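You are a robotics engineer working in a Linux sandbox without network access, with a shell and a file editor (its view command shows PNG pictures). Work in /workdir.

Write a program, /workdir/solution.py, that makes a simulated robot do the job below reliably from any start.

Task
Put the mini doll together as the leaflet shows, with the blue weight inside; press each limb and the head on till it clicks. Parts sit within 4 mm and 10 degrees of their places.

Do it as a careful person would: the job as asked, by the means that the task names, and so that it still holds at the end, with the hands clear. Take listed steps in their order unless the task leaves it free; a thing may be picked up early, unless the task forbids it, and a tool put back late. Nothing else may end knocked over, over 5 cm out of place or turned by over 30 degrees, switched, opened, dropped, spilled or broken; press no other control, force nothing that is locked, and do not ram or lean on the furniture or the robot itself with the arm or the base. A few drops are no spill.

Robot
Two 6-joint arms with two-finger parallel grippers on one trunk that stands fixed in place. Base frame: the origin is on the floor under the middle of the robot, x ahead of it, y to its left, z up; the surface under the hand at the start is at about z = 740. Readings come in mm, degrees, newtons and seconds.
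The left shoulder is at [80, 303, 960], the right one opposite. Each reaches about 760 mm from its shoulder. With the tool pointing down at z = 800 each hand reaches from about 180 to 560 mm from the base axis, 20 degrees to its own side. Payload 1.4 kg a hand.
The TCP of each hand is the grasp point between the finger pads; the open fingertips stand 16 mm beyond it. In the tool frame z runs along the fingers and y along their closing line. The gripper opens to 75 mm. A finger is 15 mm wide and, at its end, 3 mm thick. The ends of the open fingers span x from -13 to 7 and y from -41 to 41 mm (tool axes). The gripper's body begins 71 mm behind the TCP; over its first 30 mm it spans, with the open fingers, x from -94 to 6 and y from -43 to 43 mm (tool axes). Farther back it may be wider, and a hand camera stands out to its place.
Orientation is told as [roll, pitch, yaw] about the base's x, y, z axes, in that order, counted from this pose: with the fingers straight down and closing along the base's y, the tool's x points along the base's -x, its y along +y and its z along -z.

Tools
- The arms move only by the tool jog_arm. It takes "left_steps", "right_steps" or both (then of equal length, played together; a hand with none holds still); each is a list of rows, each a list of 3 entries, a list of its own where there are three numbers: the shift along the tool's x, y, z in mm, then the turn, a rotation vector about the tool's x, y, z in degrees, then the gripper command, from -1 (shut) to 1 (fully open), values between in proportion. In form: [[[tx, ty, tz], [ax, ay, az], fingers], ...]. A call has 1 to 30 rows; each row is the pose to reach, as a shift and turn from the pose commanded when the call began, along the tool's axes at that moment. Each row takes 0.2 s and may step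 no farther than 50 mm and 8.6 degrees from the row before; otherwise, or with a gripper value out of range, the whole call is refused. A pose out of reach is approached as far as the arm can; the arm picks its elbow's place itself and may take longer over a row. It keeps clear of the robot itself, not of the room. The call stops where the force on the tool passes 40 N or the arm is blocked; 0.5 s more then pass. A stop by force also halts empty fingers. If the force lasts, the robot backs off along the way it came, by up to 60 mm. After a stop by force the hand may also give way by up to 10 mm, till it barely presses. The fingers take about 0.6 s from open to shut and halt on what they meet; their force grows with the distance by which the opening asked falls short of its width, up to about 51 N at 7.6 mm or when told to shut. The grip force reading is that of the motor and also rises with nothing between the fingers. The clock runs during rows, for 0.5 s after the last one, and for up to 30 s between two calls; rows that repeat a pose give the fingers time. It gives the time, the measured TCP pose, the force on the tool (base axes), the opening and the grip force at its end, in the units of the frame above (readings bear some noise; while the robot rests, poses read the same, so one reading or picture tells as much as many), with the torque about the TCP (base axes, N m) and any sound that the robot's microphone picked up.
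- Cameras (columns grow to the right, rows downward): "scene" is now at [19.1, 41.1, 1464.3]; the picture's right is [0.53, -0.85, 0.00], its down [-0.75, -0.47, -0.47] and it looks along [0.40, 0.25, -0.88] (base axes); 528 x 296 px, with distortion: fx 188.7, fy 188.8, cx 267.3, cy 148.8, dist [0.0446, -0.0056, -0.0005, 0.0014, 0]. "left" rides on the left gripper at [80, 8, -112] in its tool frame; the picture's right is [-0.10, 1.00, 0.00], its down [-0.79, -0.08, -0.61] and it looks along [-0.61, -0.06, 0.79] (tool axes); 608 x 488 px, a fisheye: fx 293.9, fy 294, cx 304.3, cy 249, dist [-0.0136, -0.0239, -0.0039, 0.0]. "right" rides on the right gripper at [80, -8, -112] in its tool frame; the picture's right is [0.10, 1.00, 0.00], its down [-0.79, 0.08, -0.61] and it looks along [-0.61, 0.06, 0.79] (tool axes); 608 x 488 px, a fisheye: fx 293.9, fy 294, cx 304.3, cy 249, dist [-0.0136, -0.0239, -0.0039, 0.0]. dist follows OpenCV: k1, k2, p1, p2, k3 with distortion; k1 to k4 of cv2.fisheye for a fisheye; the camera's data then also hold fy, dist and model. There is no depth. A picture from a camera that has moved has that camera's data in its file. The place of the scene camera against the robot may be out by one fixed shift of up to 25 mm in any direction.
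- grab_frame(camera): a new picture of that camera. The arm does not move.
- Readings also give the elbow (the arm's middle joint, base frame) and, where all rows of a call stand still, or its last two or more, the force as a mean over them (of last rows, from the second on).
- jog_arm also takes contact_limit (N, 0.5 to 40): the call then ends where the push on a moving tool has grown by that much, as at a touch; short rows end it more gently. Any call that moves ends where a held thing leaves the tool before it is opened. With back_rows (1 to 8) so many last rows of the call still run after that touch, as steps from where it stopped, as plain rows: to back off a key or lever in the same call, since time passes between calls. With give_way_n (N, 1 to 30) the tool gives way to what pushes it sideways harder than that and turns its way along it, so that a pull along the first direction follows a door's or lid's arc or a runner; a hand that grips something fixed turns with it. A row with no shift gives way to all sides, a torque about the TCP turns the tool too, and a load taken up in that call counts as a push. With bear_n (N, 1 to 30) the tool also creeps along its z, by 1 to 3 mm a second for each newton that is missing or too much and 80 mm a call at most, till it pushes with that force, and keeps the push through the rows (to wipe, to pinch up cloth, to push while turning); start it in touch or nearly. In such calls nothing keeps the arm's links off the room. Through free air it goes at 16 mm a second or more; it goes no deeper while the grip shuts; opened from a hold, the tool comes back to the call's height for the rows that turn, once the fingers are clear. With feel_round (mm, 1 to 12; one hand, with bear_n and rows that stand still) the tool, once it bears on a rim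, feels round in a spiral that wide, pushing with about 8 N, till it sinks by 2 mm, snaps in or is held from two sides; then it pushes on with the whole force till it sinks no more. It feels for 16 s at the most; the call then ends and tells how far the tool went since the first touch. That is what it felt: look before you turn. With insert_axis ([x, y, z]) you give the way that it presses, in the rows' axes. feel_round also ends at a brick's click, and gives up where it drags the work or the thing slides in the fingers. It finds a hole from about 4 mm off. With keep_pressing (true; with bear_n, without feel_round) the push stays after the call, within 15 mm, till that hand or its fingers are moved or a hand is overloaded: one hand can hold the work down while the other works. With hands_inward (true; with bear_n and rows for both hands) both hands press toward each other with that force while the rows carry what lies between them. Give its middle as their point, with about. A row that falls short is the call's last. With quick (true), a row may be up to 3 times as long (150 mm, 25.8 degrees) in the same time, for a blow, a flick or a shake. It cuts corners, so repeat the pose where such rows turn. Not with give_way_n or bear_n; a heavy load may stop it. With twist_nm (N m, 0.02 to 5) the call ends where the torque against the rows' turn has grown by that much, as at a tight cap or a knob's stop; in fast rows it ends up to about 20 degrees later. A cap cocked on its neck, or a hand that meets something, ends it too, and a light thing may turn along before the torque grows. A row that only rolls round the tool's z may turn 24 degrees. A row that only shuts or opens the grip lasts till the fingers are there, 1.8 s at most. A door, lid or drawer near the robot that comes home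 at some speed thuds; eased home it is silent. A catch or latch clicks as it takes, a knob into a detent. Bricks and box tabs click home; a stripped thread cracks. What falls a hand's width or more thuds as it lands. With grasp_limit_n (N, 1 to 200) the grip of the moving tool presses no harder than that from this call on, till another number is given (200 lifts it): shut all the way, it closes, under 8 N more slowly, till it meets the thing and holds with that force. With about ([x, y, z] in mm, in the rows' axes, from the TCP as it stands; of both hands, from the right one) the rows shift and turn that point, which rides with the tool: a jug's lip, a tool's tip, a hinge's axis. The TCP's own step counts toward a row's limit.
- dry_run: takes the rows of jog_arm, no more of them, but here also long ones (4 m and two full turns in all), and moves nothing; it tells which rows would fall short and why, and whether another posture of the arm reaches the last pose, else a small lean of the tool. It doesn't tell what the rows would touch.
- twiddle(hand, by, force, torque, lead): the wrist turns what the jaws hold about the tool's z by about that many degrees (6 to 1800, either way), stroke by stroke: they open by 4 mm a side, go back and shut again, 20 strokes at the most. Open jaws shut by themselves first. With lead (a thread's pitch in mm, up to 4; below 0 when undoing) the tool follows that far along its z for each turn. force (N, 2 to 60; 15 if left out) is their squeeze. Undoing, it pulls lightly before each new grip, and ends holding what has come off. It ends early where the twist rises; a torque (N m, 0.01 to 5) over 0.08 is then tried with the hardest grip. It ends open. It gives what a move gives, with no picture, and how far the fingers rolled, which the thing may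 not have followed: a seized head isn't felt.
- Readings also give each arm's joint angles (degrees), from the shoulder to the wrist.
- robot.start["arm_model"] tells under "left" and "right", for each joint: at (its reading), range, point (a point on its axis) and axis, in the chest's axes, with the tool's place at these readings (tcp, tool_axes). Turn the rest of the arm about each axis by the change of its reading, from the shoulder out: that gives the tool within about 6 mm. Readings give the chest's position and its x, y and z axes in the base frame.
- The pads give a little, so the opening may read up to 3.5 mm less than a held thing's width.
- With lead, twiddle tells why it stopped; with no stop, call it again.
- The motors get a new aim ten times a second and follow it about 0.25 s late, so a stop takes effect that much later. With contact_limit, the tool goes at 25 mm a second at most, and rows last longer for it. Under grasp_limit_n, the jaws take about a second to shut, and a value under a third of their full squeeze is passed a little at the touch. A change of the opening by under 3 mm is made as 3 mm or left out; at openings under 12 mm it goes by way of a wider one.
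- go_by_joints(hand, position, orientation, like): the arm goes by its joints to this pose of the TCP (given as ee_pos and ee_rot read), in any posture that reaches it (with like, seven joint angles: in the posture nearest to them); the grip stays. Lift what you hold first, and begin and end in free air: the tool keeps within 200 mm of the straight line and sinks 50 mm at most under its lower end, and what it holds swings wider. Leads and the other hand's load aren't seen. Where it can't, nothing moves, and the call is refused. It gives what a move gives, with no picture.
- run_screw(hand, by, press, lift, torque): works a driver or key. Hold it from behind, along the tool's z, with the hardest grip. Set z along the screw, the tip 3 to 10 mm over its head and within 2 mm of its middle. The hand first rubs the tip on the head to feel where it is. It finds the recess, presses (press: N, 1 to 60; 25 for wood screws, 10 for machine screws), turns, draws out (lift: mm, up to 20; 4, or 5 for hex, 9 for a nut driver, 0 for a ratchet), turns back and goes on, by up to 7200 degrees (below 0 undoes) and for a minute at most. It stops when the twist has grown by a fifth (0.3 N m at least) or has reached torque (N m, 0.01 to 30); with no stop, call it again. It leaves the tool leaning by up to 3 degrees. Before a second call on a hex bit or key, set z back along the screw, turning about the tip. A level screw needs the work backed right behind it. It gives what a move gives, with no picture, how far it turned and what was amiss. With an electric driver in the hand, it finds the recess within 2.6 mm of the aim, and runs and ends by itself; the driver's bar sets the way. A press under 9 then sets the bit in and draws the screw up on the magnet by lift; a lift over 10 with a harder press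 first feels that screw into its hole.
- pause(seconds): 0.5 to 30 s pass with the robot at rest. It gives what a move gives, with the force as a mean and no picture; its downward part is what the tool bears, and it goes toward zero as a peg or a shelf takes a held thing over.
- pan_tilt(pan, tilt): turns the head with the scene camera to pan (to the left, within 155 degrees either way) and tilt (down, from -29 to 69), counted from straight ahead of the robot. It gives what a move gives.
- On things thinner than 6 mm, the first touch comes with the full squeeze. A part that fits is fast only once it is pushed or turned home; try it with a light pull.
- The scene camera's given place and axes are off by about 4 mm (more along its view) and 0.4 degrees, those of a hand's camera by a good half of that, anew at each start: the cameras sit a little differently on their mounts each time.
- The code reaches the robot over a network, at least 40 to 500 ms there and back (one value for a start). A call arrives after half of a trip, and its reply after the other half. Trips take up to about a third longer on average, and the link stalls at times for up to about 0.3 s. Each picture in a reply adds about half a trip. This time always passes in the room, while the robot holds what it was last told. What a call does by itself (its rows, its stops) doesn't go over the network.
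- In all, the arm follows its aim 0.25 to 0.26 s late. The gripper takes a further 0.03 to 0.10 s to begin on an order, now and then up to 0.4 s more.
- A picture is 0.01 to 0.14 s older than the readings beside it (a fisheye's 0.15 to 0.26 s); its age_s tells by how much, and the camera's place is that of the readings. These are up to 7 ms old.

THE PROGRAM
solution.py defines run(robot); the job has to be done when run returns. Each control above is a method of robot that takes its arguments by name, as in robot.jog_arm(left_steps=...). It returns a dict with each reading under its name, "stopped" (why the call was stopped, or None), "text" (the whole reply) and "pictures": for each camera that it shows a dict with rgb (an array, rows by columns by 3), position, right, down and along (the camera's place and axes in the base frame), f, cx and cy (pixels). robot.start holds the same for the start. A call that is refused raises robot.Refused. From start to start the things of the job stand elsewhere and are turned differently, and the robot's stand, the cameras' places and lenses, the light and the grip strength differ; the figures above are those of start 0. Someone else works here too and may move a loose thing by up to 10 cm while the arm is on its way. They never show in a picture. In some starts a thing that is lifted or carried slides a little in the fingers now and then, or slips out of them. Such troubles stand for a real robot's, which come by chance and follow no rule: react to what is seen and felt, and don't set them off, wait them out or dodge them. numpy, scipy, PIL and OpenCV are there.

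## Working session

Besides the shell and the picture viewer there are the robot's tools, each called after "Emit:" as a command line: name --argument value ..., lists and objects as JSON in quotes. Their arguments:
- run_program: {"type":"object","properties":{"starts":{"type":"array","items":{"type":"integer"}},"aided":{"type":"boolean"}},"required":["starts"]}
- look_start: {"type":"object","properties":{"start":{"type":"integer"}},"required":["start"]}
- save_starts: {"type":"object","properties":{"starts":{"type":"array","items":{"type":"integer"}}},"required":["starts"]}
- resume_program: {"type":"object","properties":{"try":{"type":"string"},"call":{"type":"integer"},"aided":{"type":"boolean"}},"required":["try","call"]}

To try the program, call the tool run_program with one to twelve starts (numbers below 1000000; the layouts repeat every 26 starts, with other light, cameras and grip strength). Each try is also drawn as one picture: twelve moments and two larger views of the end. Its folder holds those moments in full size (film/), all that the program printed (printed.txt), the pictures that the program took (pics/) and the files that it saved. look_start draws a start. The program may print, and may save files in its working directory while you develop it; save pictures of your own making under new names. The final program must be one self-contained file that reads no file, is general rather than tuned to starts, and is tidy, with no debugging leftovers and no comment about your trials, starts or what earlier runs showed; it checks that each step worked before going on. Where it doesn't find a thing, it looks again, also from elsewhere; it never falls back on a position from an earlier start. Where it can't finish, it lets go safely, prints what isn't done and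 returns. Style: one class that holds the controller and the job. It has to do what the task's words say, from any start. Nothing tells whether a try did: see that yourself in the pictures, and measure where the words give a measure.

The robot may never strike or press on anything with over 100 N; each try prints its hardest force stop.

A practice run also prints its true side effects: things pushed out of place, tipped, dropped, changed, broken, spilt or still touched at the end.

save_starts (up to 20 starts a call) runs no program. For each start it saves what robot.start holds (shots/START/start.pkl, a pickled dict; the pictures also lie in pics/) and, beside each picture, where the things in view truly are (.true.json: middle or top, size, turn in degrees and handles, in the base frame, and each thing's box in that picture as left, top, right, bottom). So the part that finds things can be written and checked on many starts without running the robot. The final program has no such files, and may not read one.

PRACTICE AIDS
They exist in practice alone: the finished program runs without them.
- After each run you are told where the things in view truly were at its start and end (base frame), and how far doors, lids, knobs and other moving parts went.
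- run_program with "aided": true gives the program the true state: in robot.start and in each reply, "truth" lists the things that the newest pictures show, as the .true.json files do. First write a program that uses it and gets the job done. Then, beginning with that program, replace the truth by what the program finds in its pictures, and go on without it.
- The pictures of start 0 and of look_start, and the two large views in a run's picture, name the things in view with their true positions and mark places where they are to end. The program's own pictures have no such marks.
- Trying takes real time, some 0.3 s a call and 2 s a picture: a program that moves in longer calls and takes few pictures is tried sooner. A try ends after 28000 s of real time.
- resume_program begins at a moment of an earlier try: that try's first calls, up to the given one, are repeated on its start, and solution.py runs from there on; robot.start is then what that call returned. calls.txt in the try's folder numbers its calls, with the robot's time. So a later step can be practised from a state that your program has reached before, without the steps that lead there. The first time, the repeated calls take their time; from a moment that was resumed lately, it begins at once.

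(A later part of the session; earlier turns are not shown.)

```bash
cd /workdir; cat src/k_core.py
```

```text
# ------------------------------------------------------------------- the job

KINDS = ("torso", "head", "weight", "leg", "leg", "left arm", "right arm", "soother")
STATES = 36 + 6 * len(KINDS)
SLACK = np.array([1.3] * 3 + [0.35] * 3)       # what joint offsets leave unexplained of a hand's pose
PLAY = np.array([0.3] * 3 + [0.9] * 3)         # of the joints, as their load changes
HOVER, LOW_HOVER = 85, 50   # heights from which a hand comes down on its work; the second at the end of its reach
RELEASE = 11                # the weight is let go so far above its seat
FIRM = 200                  # no limit to the grip
MOVE_COST = {"leg": 2.5, "torso": 1.5}      # against 1 for moving any other part
SURVEY = [(210, 510, 10, 55), (340, 300, 8, 0), (340, 90, 14, -25), (450, 60, 28, -20), (460, 300, 20, 0)]
SCATTER = np.array([0.08, 0.15, 0.25, 0.25, 0.12, 0.1])    # of a joint's rest after a small move
JOINT_SETS = [np.flatnonzero(k >> np.arange(6) & 1) for k in range(1, 64)]


class Setback(Exception):
    """A step did not go as planned and has to be planned anew."""


class DollMaker:
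    """Keeps one Kalman estimate of the arms' errors and the parts' poses, and works by it."""

    def __init__(self, robot):
        self.robot = robot
        self.models = build_models()
        self.covariance = np.zeros((STATES, STATES))
        self.parts = [Record(kind=kind, model=self.models[kind], slot=slice(36 + 6 * i, 42 + 6 * i), pose=None,
                             parent=None, fit=None, last_seen=None, told_from=np.inf, firm=True, awry=False,
                             moves=0, index=i) for i, kind in enumerate(KINDS)]
        self.torso, self.head, self.weight = self.parts[:3]
        self.soother = self.parts[-1]
        self.hands = [Record(name=name, slot=slice(18 * i, 18 * i + 18), q=None, offsets=np.zeros(6),
                             slack=np.eye(4), asked=OPEN, bias=np.zeros(6), band=DEAD_BAND.copy(),
                             table=None, adrift=True, parked=False, wide=OPEN, way_out=None, failures=[], index=i)
                      for i, name in enumerate(SIDE)]
        self.jobs, self.done, self.shots, self.site, self.depth, self.clicked = list_jobs(self.models), [], [], None, 0, False
        self.random, self.setbacks, self.shaken = np.random.default_rng(0), 0, False
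        self.room = map_room([], np.zeros((0, 4)))
        self.note(robot.start)
        for hand in self.hands:
            hand.command = forward(hand.name, hand.q)
            hand.mount = inverse(hand.command) @ camera_pose(robot.start["pictures"][hand.name])
            self.covariance[hand.slot, hand.slot] = np.diag(
                np.r_[0.9, 0.5, 0.5, 4, 2.8, 2.8, SLACK, [1.6] * 3, [0.25] * 3] ** 2)

    def other(self, hand):
        return self.hands[1 - hand.index]

    def held(self, hand):
        return next((part for part in self.parts if part.parent is hand), None)

    # -------------------------------------------------------------- estimate

    def note(self, reply):
        """Takes in the readings of a reply; the farther an arm went, the less is known of its slack."""
        for hand in self.hands:
            if hand.name + "_ee_pos" not in reply:
                continue
            roll, pitch, yaw = reply[hand.name + "_ee_rot"]
            q = backward(hand.name, shift(reply[hand.name + "_ee_pos"])
                         @ turn(2, yaw) @ turn(1, pitch) @ turn(0, roll) @ DOWN)
            if hand.q is not None:
                kept = np.exp(-norm(q - hand.q) / 120)
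                k = np.arange(6, 12) + hand.slot.start
                hand.slack = pose_of(kept * twist_of(hand.slack))
                self.covariance[k] *= kept
                self.covariance[:, k] *= kept
                self.covariance[k, k] += (1 - kept ** 2) * SLACK ** 2
            hand.q = q
            hand.opening = reply[hand.name + "_grip_width"]
            hand.force = np.array(reply[hand.name + "_contact_force"])
        self.clicked |= "snap" in reply.get("text", "") or "click" in reply.get("text", "")
        return reply

    def locate(self, thing, camera=False):
        """Pose of a hand, its camera or a part, and how it moves with the estimate."""
        if thing is None:
            return np.eye(4), np.zeros((6, STATES))
        if thing in self.parts:
            pose, moves = self.where(thing), self.locate(thing.parent)[1]
            moves[:, thing.slot] += adjoint(pose)
            return pose, moves
        tool, moves = self.where(thing), np.zeros((6, STATES))
        pose = tool @ thing.mount if camera else tool
        moves[:, thing.slot] = np.hstack([self.axes(thing), adjoint(tool), adjoint(pose) * camera])
        moves[:3, thing.slot.start + 3] += LEVER
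        return pose, moves

    def true_joints(self, hand, q):
        """The angles that the joints truly have at these readings."""
        return q + hand.offsets + joint_drift(hand.name, q + hand.offsets, LEVER * hand.offsets[3])

    def axes(self, hand):
        """Twist about the base's origin of a degree of each reading, as columns."""
        joints = self.true_joints(hand, hand.q + 0.1 * np.eye(7, 6, -1))
        return joint_twists(hand.name, joints[0]) @ (joints[1:] - joints[0]).T / 0.1

    def tool_at(self, hand, q):
        return forward(hand.name, self.true_joints(hand, q)) @ hand.slack

    def joints_for(self, hand, tool):
        """The readings at which the tool truly has this pose; out of reach, the elbow's is 0."""
        shape, tool = tool.shape[:-2], tool.reshape(-1, 4, 4) @ inverse(hand.slack)
        q = backward(hand.name, shift(-LEVER * hand.offsets[3]) @ tool) - hand.offsets
        near = np.flatnonzero(joint_margin(q) > -20)
        wanted = backward(hand.name, tool[near])
        for share in (1, 0.7, 0.8, 0.8):
            miss = wanted - self.true_joints(hand, q[near])
            q[near] += share * miss
        q[near[(norm(miss) > 1.5) | (wanted[:, 2] < 22)], 2] = 0
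        return q.reshape(shape + (6,))

    def where(self, thing):
        if thing is None:
            return np.eye(4)
        if thing in self.hands:
            return self.tool_at(thing, thing.q)
        if thing.pose is None:
            raise Setback("the %s is lost" % thing.kind)
        return self.where(thing.parent) @ thing.pose

    def update(self, moves, information, gradient):
        """Kalman step for a measure that depends on the estimate by moves; gives the measure's change."""
        cross = self.covariance @ moves.T
        gain = cross @ np.linalg.inv(np.eye(len(moves)) + information @ moves @ cross)
        step = -gain @ gradient
        self.covariance -= gain @ information @ cross.T
        self.covariance = (self.covariance + self.covariance.T) / 2
        for hand in self.hands:
            offsets, slack, mount = step[hand.slot].reshape(3, 6)
            hand.offsets = hand.offsets + offsets
            hand.slack, hand.mount = hand.slack @ pose_of(slack), hand.mount @ pose_of(mount)
        for part in self.known():
            part.pose = part.pose @ pose_of(step[part.slot])
        return moves @ step

    def root(self, part):
        """The part on which this one sits, if any, that sits on no other."""
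        return self.root(part.parent) if part.parent in self.parts else part

    def family(self, part):
        """The part and all that sits on it."""
        return [part] + [rider for p in self.parts if p.parent is part for rider in self.family(p)]

    def within(self, part, base):
        return np.eye(4) if part is base else self.within(part.parent, base) @ part.pose

    def known(self):
        return [part for part in self.parts if self.root(part).pose is not None]

    def whole_model(self, part):
        """The part's model with the looks and the bulk of all that sits on it."""
        members = [(p.model, self.within(p, part)) for p in self.family(part) if p is part or p is not self.weight]
        whole = Record(**vars(part.model))
        whole.cloud = np.vstack([apply(pose, m.cloud) for m, pose in members])
        whole.cloud_normal = np.vstack([m.cloud_normal @ pose[:3, :3].T for m, pose in members])
        whole.cloud_colour = np.concatenate([m.cloud_colour for m, _ in members])
        whole.hull = np.vstack([apply(pose, m.hull) for m, pose in members])
        whole.balls = np.vstack([moved_balls(pose, m.balls) for m, pose in members])
        return whole

    def forget(self, part):
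        part.last_seen, part.parent, part.pose = self.where(part), None, None

    def loosen(self, part, mm, degrees):
        """The part may have moved by about so much (numbers, or triples in its own axes).

        Between the fingers it moves mostly along the pads and round their closing line.
        """
        lever, spread = adjoint(shift(part.model.middle)), np.r_[np.broadcast_to(mm, 3), np.broadcast_to(degrees, 3)]
        if part.parent in self.hands:
            lever, spread = adjoint(inverse(part.pose) @ shift(HOLDS[part.kind][1])), spread * (1, 0.5, 1, 0.5, 1, 0.5)
        self.covariance[part.slot, part.slot] += lever @ np.diag(spread ** 2.0) @ lever.T

    def assume(self, part, parent, pose, mm, degrees):
        """Starts the estimate of a part anew."""
        part.parent, part.pose = parent, pose
        self.covariance[part.slot] = self.covariance[:, part.slot] = 0
        self.loosen(part, mm, degrees)

    def hand_over(self, part, parent):
        """From now on the part rides with this hand or part, or with none."""
        (pose, moves), (base, base_moves) = self.locate(part), self.locate(parent)
        change = np.eye(STATES)
        change[part.slot] = adjoint(inverse(pose)) @ (moves - base_moves)
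        self.covariance = change @ self.covariance @ change.T
        part.parent, part.pose = parent, inverse(base) @ pose

    def put_on_table(self, part):
        """Tells the estimate that the part rests on the table: in its usual way, or else on its lowest point."""
        for _ in range(2):
            pose, moves = self.locate(part)
            foot = pose @ inverse(REST[part.kind])
            spread = np.array([0.4, *[3.0 if part.kind in LIMBS else 0.4] * 2])
            if not lies_as_usual(part.kind, pose):
                hull = apply(pose, self.whole_model(part).hull)
                foot, spread = shift(hull[hull[:, 2].argmin()]), np.array([1, np.inf, np.inf])
            misfit = np.array([foot[2, 3] - TABLE, -foot[1, 2] / RAD, foot[0, 2] / RAD])
            information = np.diag(1 / spread ** 2)
            self.update((adjoint(shift(-foot[:3, 3])) @ moves)[2:5], information, information @ misfit)

    def put_in_fingers(self, hand, part):
        """Tells the estimate that the shut fingers have drawn the part into their middle and along their pads."""
        _, pinch, _, lines = HOLDS[part.kind]
        (tool, tool_moves), (pose, moves) = self.locate(hand), self.locate(part)
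        point, direction, _ = min(lines, key=lambda line: norm(apply(pose, line[0]) - apply(tool, pinch)))
        point, direction, across = apply(pose, point), pose[:3, :3] @ direction, tool[:3, 1]
        point += direction * (direction @ (apply(tool, pinch) - point))
        self.loosen(part, 1 + 3 * np.abs(across @ pose[:3, :3]), 4)
        slope = np.array([[*across, 0, 0, 0], [0, 0, 0, *np.cross(direction, across)]])
        misfit = np.array([across @ (point - tool[:3, 3]), across @ direction / RAD])
        information = np.diag(1 / (np.array([0.5, 1]) + np.array([0.02, 0.06]) * hand.opening) ** 2)
        self.update(slope @ adjoint(shift(-point)) @ (moves - tool_moves), information, information @ misfit)

    # --------------------------------------------------------------- looking

    def snapshot(self, hand):
        picture = self.note(self.robot.grab_frame(camera=hand.name))["pictures"][hand.name]
        colour = table_colour(picture["rgb"])
        if colour is not None:
            hand.table = colour if hand.table is None else 0.6 * hand.table + 0.4 * colour
        view = make_view(picture, hand.table if hand.table is not None else np.array([100, 120, 100.0]))
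        view.hand, view.strays = hand, []
        return view

    def camera(self, hand):
        return self.where(hand) @ hand.mount

    def surroundings(self, view, part):
        """The other parts and the hands in the frame of this view's camera, and what rides with the part."""
        to_camera = inverse(self.camera(view.hand))
        family = self.family(part)
        return Record(parts=[(p.model, to_camera @ self.where(p)) for p in self.known() if p not in family],
                      riders=[(p.model, self.within(p, part)) for p in family[1:]],
                      hulls=[planes @ inverse(to_camera @ self.where(hand)) for hand in self.hands
                             for planes in hand_hulls(hand.opening)])

    def expectation(self, view, part):
        """Pose of the part in the camera frame; how its twist about its middle moves with the estimate, and spreads."""
        (camera, camera_moves), (pose, moves) = self.locate(view.hand, camera=True), self.locate(part)
        pose = inverse(camera) @ pose
        middle = apply(pose, part.model.middle)
        moves = adjoint(inverse(camera @ shift(middle))) @ (moves - camera_moves)
        spread = moves @ self.covariance @ moves.T + np.diag([0.3] * 3 + [0.5] * 3) ** 2
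        turning = np.trace(spread[3:, 3:]) * (0.6 * part.model.radius * RAD) ** 2
        return Record(pose=pose, middle=middle, moves=moves, spread=spread,
                      wobble=np.sqrt(np.trace(spread[:3, :3]) + turning))

    def match(self, view, part, expected, needed):
        """Best fit of the part around where it is expected; several starts where that is unsure."""
        reach = np.clip(1.5 * expected.wobble * FOCAL / norm(expected.middle), 5, 30)
        reaches = [r for r in (30, 20, 13, 8, 5, 3, 2, 2) if r <= reach]
        around = self.surroundings(view, part)
        random = np.random.default_rng(0)
        best = None
        for k in range(int(reach / 5 + needed * (2 + min(expected.wobble, 25)))):
            start = about(expected.middle, random.multivariate_normal(np.zeros(6), expected.spread) * (k > 0))
            fit = fit_part(view, part.model, expected.pose, expected.spread, around, start @ expected.pose,
                           reaches[-6:] if k % 2 else reaches)
            fit.merit = fit.match * min(1, fit.shown / 40) - 0.004 * fit.oddness
            if best is None or fit.merit > best.merit:
                best = fit
            if best.match > 0.85 - 0.01 * k and best.shown > 50 and best.oddness < 20:
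                break
        best.good = (best.match > max(0.55 - best.matched / 2000, 0.42) and best.oddness < 45
                     and best.matched > min(25, part.model.radius))
        return best

    def absorb(self, view, part, fit):
        """Updates the estimate with a fit, allowing for what is wrong in models and lenses."""
        expected = self.expectation(view, part)
        middle = apply(fit.pose, part.model.middle)
        doubt = np.diag([0.1] * 3 + [0.3] * 3) ** 2
        doubt[:3, :3] += 0.004 ** 2 * np.outer(middle, middle)
        damping = np.linalg.inv(np.eye(6) + fit.information @ doubt)
        information, away = damping @ fit.information, twist_about(middle, expected.pose @ inverse(fit.pose))
        away += self.update(expected.moves, information, damping @ fit.gradient + information @ away)
        part.pose = inverse(self.where(part.parent)) @ self.camera(view.hand) @ about(middle, away) @ fit.pose

    def bare(self, view, part, expected):
        """Whether the picture shows the table where the part should be."""
        points = apply(expected.pose, part.model.cloud[:200])
        uv = project(view, points)
        shows = in_picture(view, uv) & (cast_on_hulls(self.surroundings(view, part).hulls, unit(points)) > norm(points))
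        return expected.wobble < 8 and (shows * sample(view.ground, uv)).mean() > 0.6

    def track(self, view, wanted, wobble):
        """Refines the known parts in the picture, nearest first; forgets a loose one that has left its place."""
        eye = self.camera(view.hand)[:3, 3]
        for part in sorted(self.known(), key=lambda p: norm(self.where(p)[:3, 3] - eye) / p.model.radius):
            if part not in self.known():
                continue
            expected, needed = self.expectation(view, part), part in wanted
            shows = norm(expected.middle) < 520 and in_picture(view, project(view, expected.middle), 10)
            if part.fit is None and (needed or shows) and (part.parent or expected.wobble < wobble):
                part.fit = self.match(view, part, expected, needed)
                if part.fit.good:
                    self.absorb(view, part, part.fit)
                elif part.parent is None and self.bare(view, part, expected):
                    self.forget(part)

    def recognise(self, view, patch, colour, sought, any_way):
        """Kind and fit of the part that a patch shows best; less likely one that is known to lie elsewhere."""
        camera, best = self.camera(view.hand), Record(merit=0.0)
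        parts = [p for p in self.parts if p.parent is None and p.model.colour == colour
                 and (p in sought or not (p.fit and p.fit.good))]
        for part in {p.kind: p for p in sorted(parts, key=lambda p: (p in sought, p.last_seen is not None))}.values():
            fallen = part in sought and (part.last_seen is not None or (
                any_way if part.pose is None else not lies_as_usual(part.kind, part.pose)))
            around, model = self.surroundings(view, part), self.whole_model(part)
            around.parts = []
            ways = ways_to_lie(part.kind, model, fallen)
            fit = identify(view, camera, model, ways, patch, around, 7 if fallen else 4 if part.index < 2 else 1)
            fit.kind, fit.good = part.kind, True
            fit.merit -= 0.08 * (part not in sought and any(p.last_seen is not None for p in sought))
            best = fit if fit.merit > best.merit else best
        best.spot = camera[:3, :3] @ rays_of(view, patch.centre)
        best.spot = camera[:3, 3] + best.spot * (TABLE + 12 - camera[2, 3]) / min(best.spot[2], -0.1)
        return best

    def discover(self, view, any_way):
        """Tells what the patches are that no well-known part explains."""
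        sought = []
        for part in self.parts:
            if part.parent is None and part.pose is None:
                sought.append(part)
            elif part.parent is None:
                expected = self.expectation(view, part)
                doubtful = part.last_seen is not None or (not part.fit.good if part.fit else expected.wobble >= 12)
                if part in (self.torso, self.head) and part.fit and part.told_from > 250:
                    doubtful |= norm(expected.middle) < 1.1 * part.told_from
                if doubtful and in_picture(view, project(view, expected.middle), 10):
                    sought.append(part)
        if not sought:
            return
        taken = np.zeros(view.ground.shape, np.uint8)
        for part in self.known():
            if self.root(part) not in sought:
                points = apply(self.expectation(view, part).pose, part.model.cloud[:1200])
                for uv, depth in zip(project(view, points).astype(int).tolist(), norm(points)):
                    cv2.circle(taken, uv, int(1.5 + 500 / depth), 1, -1)
        fits = [self.recognise(view, patch, colour, sought, any_way) for colour in {p.model.colour for p in sought}
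                for patch in patches(view, colour, taken > 0)]
        view.strays = [fit.spot for fit in fits if fit.merit <= 0.76]
        for fit in sorted([fit for fit in fits if fit.merit > 0.76], key=lambda f: (f.kind == "leg", -f.merit)):
            choices = [(self.misfit(view, part, fit), part.index) for part in sought if part.kind == fit.kind]
            if choices and min(choices)[0] < np.inf:
                part = self.parts[min(choices)[1]]
                sought.remove(part)
                self.accept(view, part, fit, anew=min(choices)[0] >= 30)

    def is_piece_of_doll(self, part, pose):
        """Whether what was taken for a loose part at this pose lies where the doll is."""
        if part is self.torso or part.model.colour != SKIN or self.torso.pose is None:
            return False
        doll = moved_balls(self.where(self.torso), self.whole_model(self.torso).balls)
        return np.median(ball_gaps(doll, moved_balls(pose, part.model.balls) * (1, 1, 1, 0))) < 4

    def misfit(self, view, part, fit):
        """How ill a newly seen thing fits the part: under 30 it is the part at its place."""
        last = part.last_seen if part.pose is None else self.where(part)
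        if part.kind in ROUND and last is not None:
            fit.pose = fit.pose @ turn(2, azimuth((inverse(self.camera(view.hand) @ fit.pose) @ last)[:3, 0]))
        if self.is_piece_of_doll(part, self.camera(view.hand) @ fit.pose):
            return np.inf
        if part.pose is None:
            return 1000.0
        expected = self.expectation(view, part)
        away = twist_about(expected.middle, fit.pose @ inverse(expected.pose))
        spread = expected.spread + np.diag([2.0] * 3 + [5.0] * 3) ** 2
        spread[:3, :3] += 0.04 ** 2 * np.outer(expected.middle, expected.middle)
        odd = away @ np.linalg.solve(spread, away)
        if odd < 30:
            return odd
        if norm(away[:3]) > 140 or (part.fit and part.fit.good and part.fit.match > fit.match - 0.02):
            return np.inf
        return 30 + norm(away[:3]) * (1 + 30 * (part.kind == "leg"))

    def accept(self, view, part, fit, anew):
        """Takes a recognised thing into the estimate."""
        if anew:
            self.assume(part, None, self.camera(view.hand) @ fit.pose, 60, 5 if part.kind in ROUND else 25)
        if anew or not (part.fit and part.fit.good):
            self.absorb(view, part, fit)
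        if anew:
            self.put_on_table(part)
        if anew and part is self.torso:
            self.shaken = True
            for other in self.known():
                if other.parent is None and self.is_piece_of_doll(other, other.pose):
                    other.pose = None
        distance = norm(apply(fit.pose, part.model.middle))
        part.fit, part.told_from = fit, distance if anew else min(distance, part.told_from)

    def look(self, hand, *wanted, any_way=False):
        """Takes a picture and takes in every part in it; tells whether the wanted parts were seen."""
        view = hand.view = self.snapshot(hand)
        for part in self.parts:
            part.fit = None
        self.track(view, wanted, 12)
        self.discover(view, any_way)
        self.track(view, wanted, np.inf)
        return all(part.fit and part.fit.good for part in wanted)

    # ---------------------------------------------------------------- moving

    def play(self, plans, **options):
        """Commands rows of joint angles, given as (hand, rows); False where the robot stopped by itself."""
        count = max(len(rows) for _, rows in plans)
        paths = [np.clip(np.vstack([backward(hand.name, hand.command), rows] + [rows[-1:]] * (count - len(rows))),
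                         JOINT_LOW + 0.5, JOINT_HIGH - 0.5) for hand, rows in plans]
        while True:
            poses = [forward(hand.name, path) for (hand, _), path in zip(plans, paths)]
            steps = np.array([[twist_of(m) for m in inverse(p[:-1]) @ p[1:]] for p in poses])
            long = np.flatnonzero(((norm(steps[..., :3]) > 46) | (norm(steps[..., 3:]) > 8)).any(0))
            if not len(long):
                break
            paths = [np.insert(path, long + 1, (path[long] + path[long + 1]) / 2, 0) for path in paths]
        for first in range(1, len(paths[0]), 30):
            steps = {}
            for (hand, _), path in zip(plans, poses):
                twists = [twist_of(m) for m in inverse(hand.command) @ path[first:first + 30]]
                steps[hand.name + "_steps"] = [[t[:3].tolist(), t[3:].tolist(), float(2 * hand.asked / OPEN - 1)]
                                               for t in twists]
                hand.command = path[first:first + 30][-1]
            reply = self.note(self.robot.jog_arm(**steps, **options))
            if reply["stopped"] or "out of reach" in reply["text"]:
                for hand, _ in plans:
                    hand.command, hand.adrift = forward(hand.name, hand.q), True
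                return False
        return True

    def rest(self):
        """Waits till arms and fingers have stopped creeping."""
        for _ in range(8):
            before = np.array([[*hand.q, hand.opening / 5] for hand in self.hands])
            self.note(self.robot.pause(seconds=0.5))
            if np.abs(before - [[*hand.q, hand.opening / 5] for hand in self.hands]).max() < 0.1:
                return

    def follow(self, hand, path, learn=True, extra=0.0):
        """Moves along a path of readings, leading each joint by its friction; in free air, learns the lag."""
        moving = np.diff(np.vstack([hand.q, path]), axis=0)
        way = np.where(np.abs(moving) > 0.01, np.sign(moving), 0)
        band = hand.band + [0, 0.5 * abs(np.sin(path[-1, 1] * RAD)), 0, 0, 0, 0]
        rows = path + hand.bias + way * (band + extra)
        done = self.play([(hand, np.vstack([rows, rows[-1:], rows[-1:]]))])
        if done and learn and (np.abs(path[-1] - hand.q) > DEAD_BAND).any():
            self.rest()
        if done and learn and hand.adrift:
            hand.command = forward(hand.name, backward(hand.name, hand.command) + 0.7 * (hand.q - path[-1]))
        elif done and learn:
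            short = np.clip(path[-1] - hand.q, -0.5, 0.5) * np.abs(way[-1])
            hand.bias = np.clip(hand.bias + 0.15 * short, -0.6, 0.6)
            hand.band = np.clip(hand.band + 0.08 * way[-1] * short, 0.1, 1.0)
        return done

    def slide(self, hand, *goals, step=12.0, learn=True):
        """Moves the tool in straight lines through these poses, as far as the joints allow."""
        poses = [self.where(hand)]
        for goal in goals:
            way = twist_of(inverse(poses[-1]) @ goal)
            poses += list(between(poses[-1], goal, int(max(norm(way[:3]), 3 * norm(way[3:])) / step) + 1))
        path = self.joints_for(hand, np.array(poses[1:]))
        count = np.cumprod(joint_margin(path) > min(joint_margin(hand.q), 0) - 2).sum()
        return count > 0 and self.follow(hand, path[:count], learn) and count == len(path)

    def settle(self, hand, goal):
        """Nudges the tool to the goal with the joints that do it best; the longer it takes, the more may be left."""
        weights = np.diag([1, 1, 1, 0.35, 0.35, 0.35])
        extra, last = np.zeros(6), np.zeros(6)
        for attempt in range(14):
            tool = self.where(hand)
            miss = weights @ twist_about(tool[:3, 3], goal @ inverse(tool))
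            if norm(miss) < 1 + 0.2 * attempt:
                return
            moves = weights @ adjoint(shift(-tool[:3, 3])) @ self.axes(hand)
            scatter = (norm(moves.T) * SCATTER) ** 2
            best = np.inf
            for used in JOINT_SETS:
                trial = np.zeros(6)
                trial[used] = np.linalg.lstsq(moves[:, used], miss, rcond=1e-3)[0]
                cost = norm(miss - moves @ trial) ** 2 + 0.25 * scatter[used].sum()
                if cost < best:
                    best, step = cost, trial
            before, extra = hand.q, extra * (step * last > 0)
            self.check(hand, self.follow(hand, before + step * np.array([[0.3], [0.7], [1]]), False, extra - 0.1))
            last = step
            extra = np.clip(extra + np.sign(step) * (before + step - hand.q), -0.2, 0.6)

    def anchor(self, hand, q):
        """Goes to these readings by joints, which also makes the commanded pose known exactly."""
        tool = forward(hand.name, q)
        r = tool @ DOWN
        angles = np.array([np.arctan2(r[2, 1], r[2, 2]), -np.arcsin(r[2, 0]), np.arctan2(r[1, 0], r[0, 0])]) / RAD
        try:
            self.note(self.robot.go_by_joints(hand=hand.name, position=tool[:3, 3].tolist(),
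                                              orientation=angles.tolist(), like=np.insert(q, 2, 0).tolist()))
        except self.robot.Refused:
            return
        hand.command, hand.bias, hand.adrift = tool, np.zeros(6), False

    def set_grip(self, hand, opening, squeeze=FIRM):
        hand.asked, hand.wide = opening, opening or hand.asked or hand.wide
        done = self.play([(hand, np.array([backward(hand.name, hand.command)] * 4))], grasp_limit_n=squeeze)
        if squeeze < FIRM:
            self.rest()
        return done

    def strain(self, hand, force, point):
        """By how much the command has to lead the joints for the soft arm to put this force on a point."""
        moves = adjoint(shift(-point)) @ self.axes(hand)
        return moves[:3].T @ force / RAD / 1000 / STIFFNESS

    def slacken(self, hand, share):
        """A change of load shifts the play in the joints, which the readings don't show."""
        k = slice(hand.slot.start + 6, hand.slot.start + 12)
        play = adjoint(inverse(self.where(hand))) @ self.axes(hand) * PLAY
        self.covariance[k, k] += share ** 2 * (play @ play.T + np.diag(0.5 * SLACK) ** 2)
```

```bash
cd /workdir; cat src/l_room.py
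```

```text
    # ------------------------------------------------------- keeping clear

    def refresh_map(self):
        """Draws the room anew from the survey's pictures, with what is known of the arms by now."""
        shots = [(self.tool_at(hand, q) @ hand.mount, view) for hand, q, view, _ in self.shots]
        balls = [moved_balls(pose, part.model.balls) for part, pose in self.shots[-1][3]]
        self.room = map_room(shots, np.vstack(balls + [np.zeros((0, 4))]))

    def body(self, hand, tools, opening):
        """Balls of the hand and its arm at these tool poses."""
        return np.concatenate([moved_balls(tools, hand_balls(opening)),
                               arm_balls(hand.name, backward(hand.name, tools))], -2)

    def gaps(self, balls, absent=()):
        """For sets of balls, a hand's first: what is left beyond safe margins to the room, and the gap to each part."""
        centres, radii = balls[..., :3], balls[..., 3]
        index = np.arange(balls.shape[-2])
        table = centres[..., 2] - radii - TABLE - np.select([index < FINGERS, index < HAND], [1, 4], -np.inf)
        tall = np.maximum(on_map(self.room.tall, centres), centres[..., 2] - TALL) - radii - 10
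        room = np.minimum(np.minimum(table, tall).min(-1), stand_gap(balls) - 6)
        parts = np.full(room.shape + (len(self.parts),), np.inf)
        for part in self.known():
            if part not in absent:
                parts[..., part.index] = ball_gaps(balls, moved_balls(self.where(part), part.model.balls), True).min(-1)
        return room, parts

    def assess(self, hand, tools, opening, close=(), absent=(), margin=3):
        """Cost of having the hand at these poses, infinite where it can't be there, and which parts are in its way.

        The hand is meant to come near the close parts; the absent ones will be gone by then. Poses like those
        at which it has had a setback cost more.
        """
        shape, tools = tools.shape[:-2], tools.reshape(-1, 4, 4)
        cost, blocked = np.full(len(tools), np.inf), np.zeros((len(tools), len(self.parts)), bool)
        spare = joint_margin(self.joints_for(hand, tools))
        usable = np.flatnonzero(spare > margin - np.clip(self.setbacks - 2, 0, 3))
        low = np.zeros(len(tools), bool)
        low[usable] = joint_margin(self.joints_for(hand, raised(tools[usable], HOVER))) < 2
        spare[low] = np.minimum(spare[low], joint_margin(self.joints_for(hand, raised(tools[low], LOW_HOVER))))
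        usable = usable[spare[usable] > 0]
        near = np.isin(np.arange(len(self.parts)), [part.index for part in close])
        for k in np.array_split(usable, len(usable) // 500 + 1):
            balls = self.body(hand, tools[k], opening)
            room, parts = self.gaps(balls, absent)
            blocked[k] = (parts < 7) & ~near
            tight = np.clip(1 - parts / np.where(near, 6, 22), 0, 1) * ~blocked[k]
            cost[k] = 0.5 * np.clip(1 - spare[k] / 22, 0, 1) ** 2 + 0.4 * (tight ** 2).sum(1)
            cost[k] += 5 * np.clip((20 - stand_gap(balls)) / 14, 0, 1) + 1.5 * low[k]
            cost[k[(room < 0) | (parts[:, near] < 1).any(1)]] = np.inf
        for failure in hand.failures:
            cost += 0.6 * ((norm(tools[:, :2, 3] - failure[:2, 3]) < 45) & (tools[:, :3, 2] @ failure[:3, 2] > 0.9))
        return cost.reshape(shape), blocked.reshape(shape + (len(self.parts),))

    def spare(self, hand, tools, opening, absent):
        """What the hand has to spare at these poses, in room and in its joints; below 0 it can't go there."""
        room, parts = self.gaps(self.body(hand, tools, opening), absent)
        return min(room.min() + 3, parts.min() + 1, joint_margin(self.joints_for(hand, tools)).min())

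    def clearance(self, hand, path):
        """Least gap at each step of a path of readings, for the arm and what it holds."""
        tools, load, other = self.tool_at(hand, path), self.held(hand), self.other(hand)
        balls, floor = self.body(hand, tools, hand.opening if load else hand.asked), np.full(len(path), np.inf)
        if load:
            model = self.whole_model(load)
            balls = np.concatenate([balls, moved_balls(tools @ load.pose, model.balls)], 1)
            floor = apply(tools @ load.pose, model.hull)[..., 2].min(1) - TABLE
        room, parts = self.gaps(balls, self.family(load) if load else ())
        arms = arm_gaps(balls, self.body(other, self.where(other), other.opening)) - 10
        return np.min([room, floor, arms, parts.min(1)], 0)

    def route(self, hand, goal):
        """A path of readings to the goal: up, across by joints, perhaps with the arm drawn in, and down."""
        start, best = self.where(hand), (-np.inf, None)
        ends = self.clearance(hand, self.joints_for(hand, np.array([start, goal])))
        shoulder = np.array([60, 300 * SIDE[hand.name], 1030])
        swings = azimuth(apply(np.array([start, goal]), -WRIST_TO_TCP) - shoulder)
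        drawn_in = tool_pose(shoulder + apply(turn(2, swings), (250, 0, 0)), 8, swings)
        for via in ([], self.joints_for(hand, drawn_in), self.joints_for(hand, self.home(hand)[None])):
            for level in max(start[2, 3], goal[2, 3]) + np.array([-300, -60, 0, 30, 60, 100, 150, 210]):
                rises = []
                for pose in (start, goal):
                    rise = self.joints_for(hand, raised(pose, np.arange(0, max(level - pose[2, 3], 0) + 15, 15)))
                    rises.append(rise[:max(1, np.cumprod(joint_margin(rise) > 1).sum())])
                corners = [rises[0][-1], *via, rises[1][-1]]
                across = np.vstack([np.linspace(a, b, int(np.abs(b - a).max() / 2) + 2)
                                    for a, b in zip(corners, corners[1:])])
                path = np.vstack([rises[0], across, rises[1][::-1]])
                gone, left = (norm(self.tool_at(hand, path)[:, :3, 3] - pose[:3, 3]) for pose in (start, goal))
                needed = np.minimum(22, np.minimum(ends[0] - 4 + 0.2 * gone, ends[1] - 4 + 0.2 * left))
                gaps = self.clearance(hand, path)
                spare = (gaps - needed).min() - 100 * (gaps.min() < min(ends.min(), 4) - 4)
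                path = np.vstack([rises[0][2::2], across[::3], across[-1:], rises[1][::2][::-1]])
                if spare > 0:
                    return path
                best = max(best, (spare, path), key=lambda choice: choice[0])
        if best[0] < -100:
            raise Setback("no free way for the %s hand" % hand.name)
        return best[1]

    def travel(self, hand, goal):
        hand.parked = False
        self.check(hand, self.follow(hand, self.route(hand, goal)))
        if hand.adrift:
            self.anchor(hand, self.joints_for(hand, goal))

    def check(self, hand, done):
        """After a move: has the hand kept what it held, and did it get there?"""
        load = self.held(hand)
        if load and hand.opening < 3:
            self.forget(load)
            raise Setback("the %s slipped out" % load.kind)
        if not done:
            raise Setback("the %s hand was stopped" % hand.name)

    def home(self, hand):
        side = SIDE[hand.name]
        return tool_pose((300, 390 * side, 1030), 8, 20 * side)

    def park(self, hand):
        if not hand.parked:
            self.travel(hand, self.home(hand))
            hand.parked = True

    def viewpoint(self, hand, points, distance, slope, avoid=None, opposite=None):
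        """Cost and pose of the best free view of some points, from so far off and so many degrees from above.

        It keeps away from the balls to avoid, and looks across the line of sight that is given as opposite.
        """
        leans, headings, point = np.arange(-24, 65, 8), np.arange(0, 360, 10), points[0]
        offs = np.array([(80 - d * np.sin(a * RAD), y * d, d * np.cos(a * RAD) - 112)
                         for d in distance * np.array([1, 1.3, 1.8]) for a in (2, 16) for y in (-0.4, 0, 0.4)])
        tools = (tool_pose(point, leans[:, None], headings).reshape(-1, 1, 4, 4) @ shift(-offs)).reshape(-1, 4, 4)
        uv = project(hand.view, apply(inverse(tools @ hand.mount), points))
        tools = tools[(in_picture(hand.view, uv, 35) & (uv[..., 1] < 225)).all(1)]
        spare = joint_margin(self.joints_for(hand, tools))
        tools = tools[spare > 5]
        sight = point - (tools @ hand.mount)[:, :3, 3]
        cost = ((np.arccos(-unit(sight)[:, 2]) / RAD - slope) / 30) ** 2 + 1.5 * (norm(sight) / distance - 1)
        cost += 0.3 * np.abs(apply(inverse(tools), point)[:, 1]) / distance + np.clip(1 - spare[spare > 5] / 20, 0, 1)
        if opposite is not None:
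            cost += 2 * (unit(sight[:, :2]) @ unit(opposite[:2])) ** 2
        for k in np.array_split(np.argsort(cost), len(cost) // 200 + 1):
            balls = self.body(hand, tools[k], OPEN)
            room, parts = self.gaps(balls)
            free = (room > 8) & (parts.min(1) > 22) & (stand_gap(balls) > 22)
            if avoid is not None:
                rays = point - sight[k, None] * np.linspace(0.15, 0.9, 14)[:, None]
                free &= arm_gaps(balls, avoid, True) > 40 + 8 * min(self.setbacks, 5)
                rays = np.dstack([rays, np.zeros(rays.shape[:2])])
                free &= ball_gaps(rays, avoid).min(1) > 12
                free &= ball_gaps(rays, moved_balls(self.where(self.torso), self.whole_model(self.torso).balls)).min(1) > 4
            if free.any():
                return cost[k][free][0], tools[k][free][0]
        return np.inf, None

    # ---------------------------------------------------------------- finding

    def missing(self):
        return [part for part in self.parts if part.parent is None and part.pose is None]

    def unsure(self):
        return [part for part in self.parts if part.parent is None and part.last_seen is not None]

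    def survey(self):
        """Looks over the table from high up with both hands, and maps it."""
        for hand in self.hands:
            self.anchor(hand, hand.q)
            self.check(hand, self.slide(hand, raised(self.where(hand), max(1000 - self.where(hand)[2, 3], 1)), step=30))
        for hand in sorted(self.hands, key=lambda h: SIDE[h.name] * self.where(h)[1, 3]):
            self.park(hand)
        for hand in self.hands:
            side = SIDE[hand.name]
            for x, y, tilt, heading in SURVEY:
                self.travel(hand, tool_pose((x, y * side, 1030), tilt, heading * side))
                self.look(hand)
                kept = {name: vars(hand.view)[name] for name in ("focal", "centre", "lens", "ground", "green", "dark")}
                self.shots.append((hand, hand.q, Record(**kept), []))
            self.park(hand)
        self.shots[-1][3].extend((part, self.where(part)) for part in self.known())
        self.refresh_map()

    def visit(self, points, distance, slope, *wanted, any_way=False, opposite=None):
        """Looks at some points with the free hand that has the better view; gives the picture, if there is one."""
        views = [self.viewpoint(hand, points, distance, slope, opposite=opposite) + (hand,)
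                 for hand in self.hands if not self.held(hand)]
        _, tool, hand = min(views, key=lambda view: view[0] + 0.3 * view[2].parked)
        if tool is None:
            return None
        self.park(self.other(hand))
        self.travel(hand, tool)
        self.look(hand, *wanted, any_way=any_way)
        return hand.view

    def overlook(self, spot, distance, slope, any_way, opposite=None):
        """Takes in a spot of the table with its surroundings; gives the places of things that were not recognised."""
        around = spot + distance * 0.22 * np.array([(0, 0, 0), (1, 0, 0), (0, 1, 0), (-1, 0, 0), (0, -1, 0)])
        view = self.visit(around, distance, slope, any_way=any_way, opposite=opposite)
        return [stray for stray in (view.strays if view else []) if on_map(self.room.flat * 1.0, stray[None]) > 0.5]

    def confirm(self, part):
        """Looks closely, from two sides, at how a part lies that had been lost."""
        sight = self.random.normal(size=3)
        for slope in (20, 40):
            if part.pose is not None:
                middle = apply(self.where(part), self.whole_model(part).hull.mean(0))
                self.overlook(middle, 130 + 1.5 * part.model.radius, slope, True, sight)
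                sight = np.cross(sight, UP)
        if part.pose is not None:
            part.last_seen = None

    def search(self, *wanted):
        """Looks down on one spot of the table after another, and closely at what it can't tell, till these parts are found."""
        spots = MAP[4::16, 4::16][self.room.flat[4::16, 4::16]]
        spots = spots[np.minimum(*(norm(spots[:, :2] - (60, y)) for y in (300, -300))) < 760]
        hints = [np.r_[apply(part.last_seen, part.model.middle)[:2], TABLE] for part in wanted
                 if part.last_seen is not None]
        centre = np.mean(hints or [self.where(p)[:3, 3] for p in self.known()] or [(450, 0, TABLE)], 0)
        views = [(spot, 290, 15, False) for spot in hints + sorted(spots, key=lambda s: norm(s - centre))[:18]]
        examined = []
        while views and any(part.pose is None for part in wanted):
            for stray in self.overlook(*views.pop(0), self.random.normal(size=3)):
                if len(examined) < 6 and all(norm(stray - spot) > 50 for spot in examined):
                    examined.append(stray)
                    views[:0] = [(stray, 200, slope, True) for slope in (10, 30, 20)]
        return all(part.pose is not None for part in wanted)
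```

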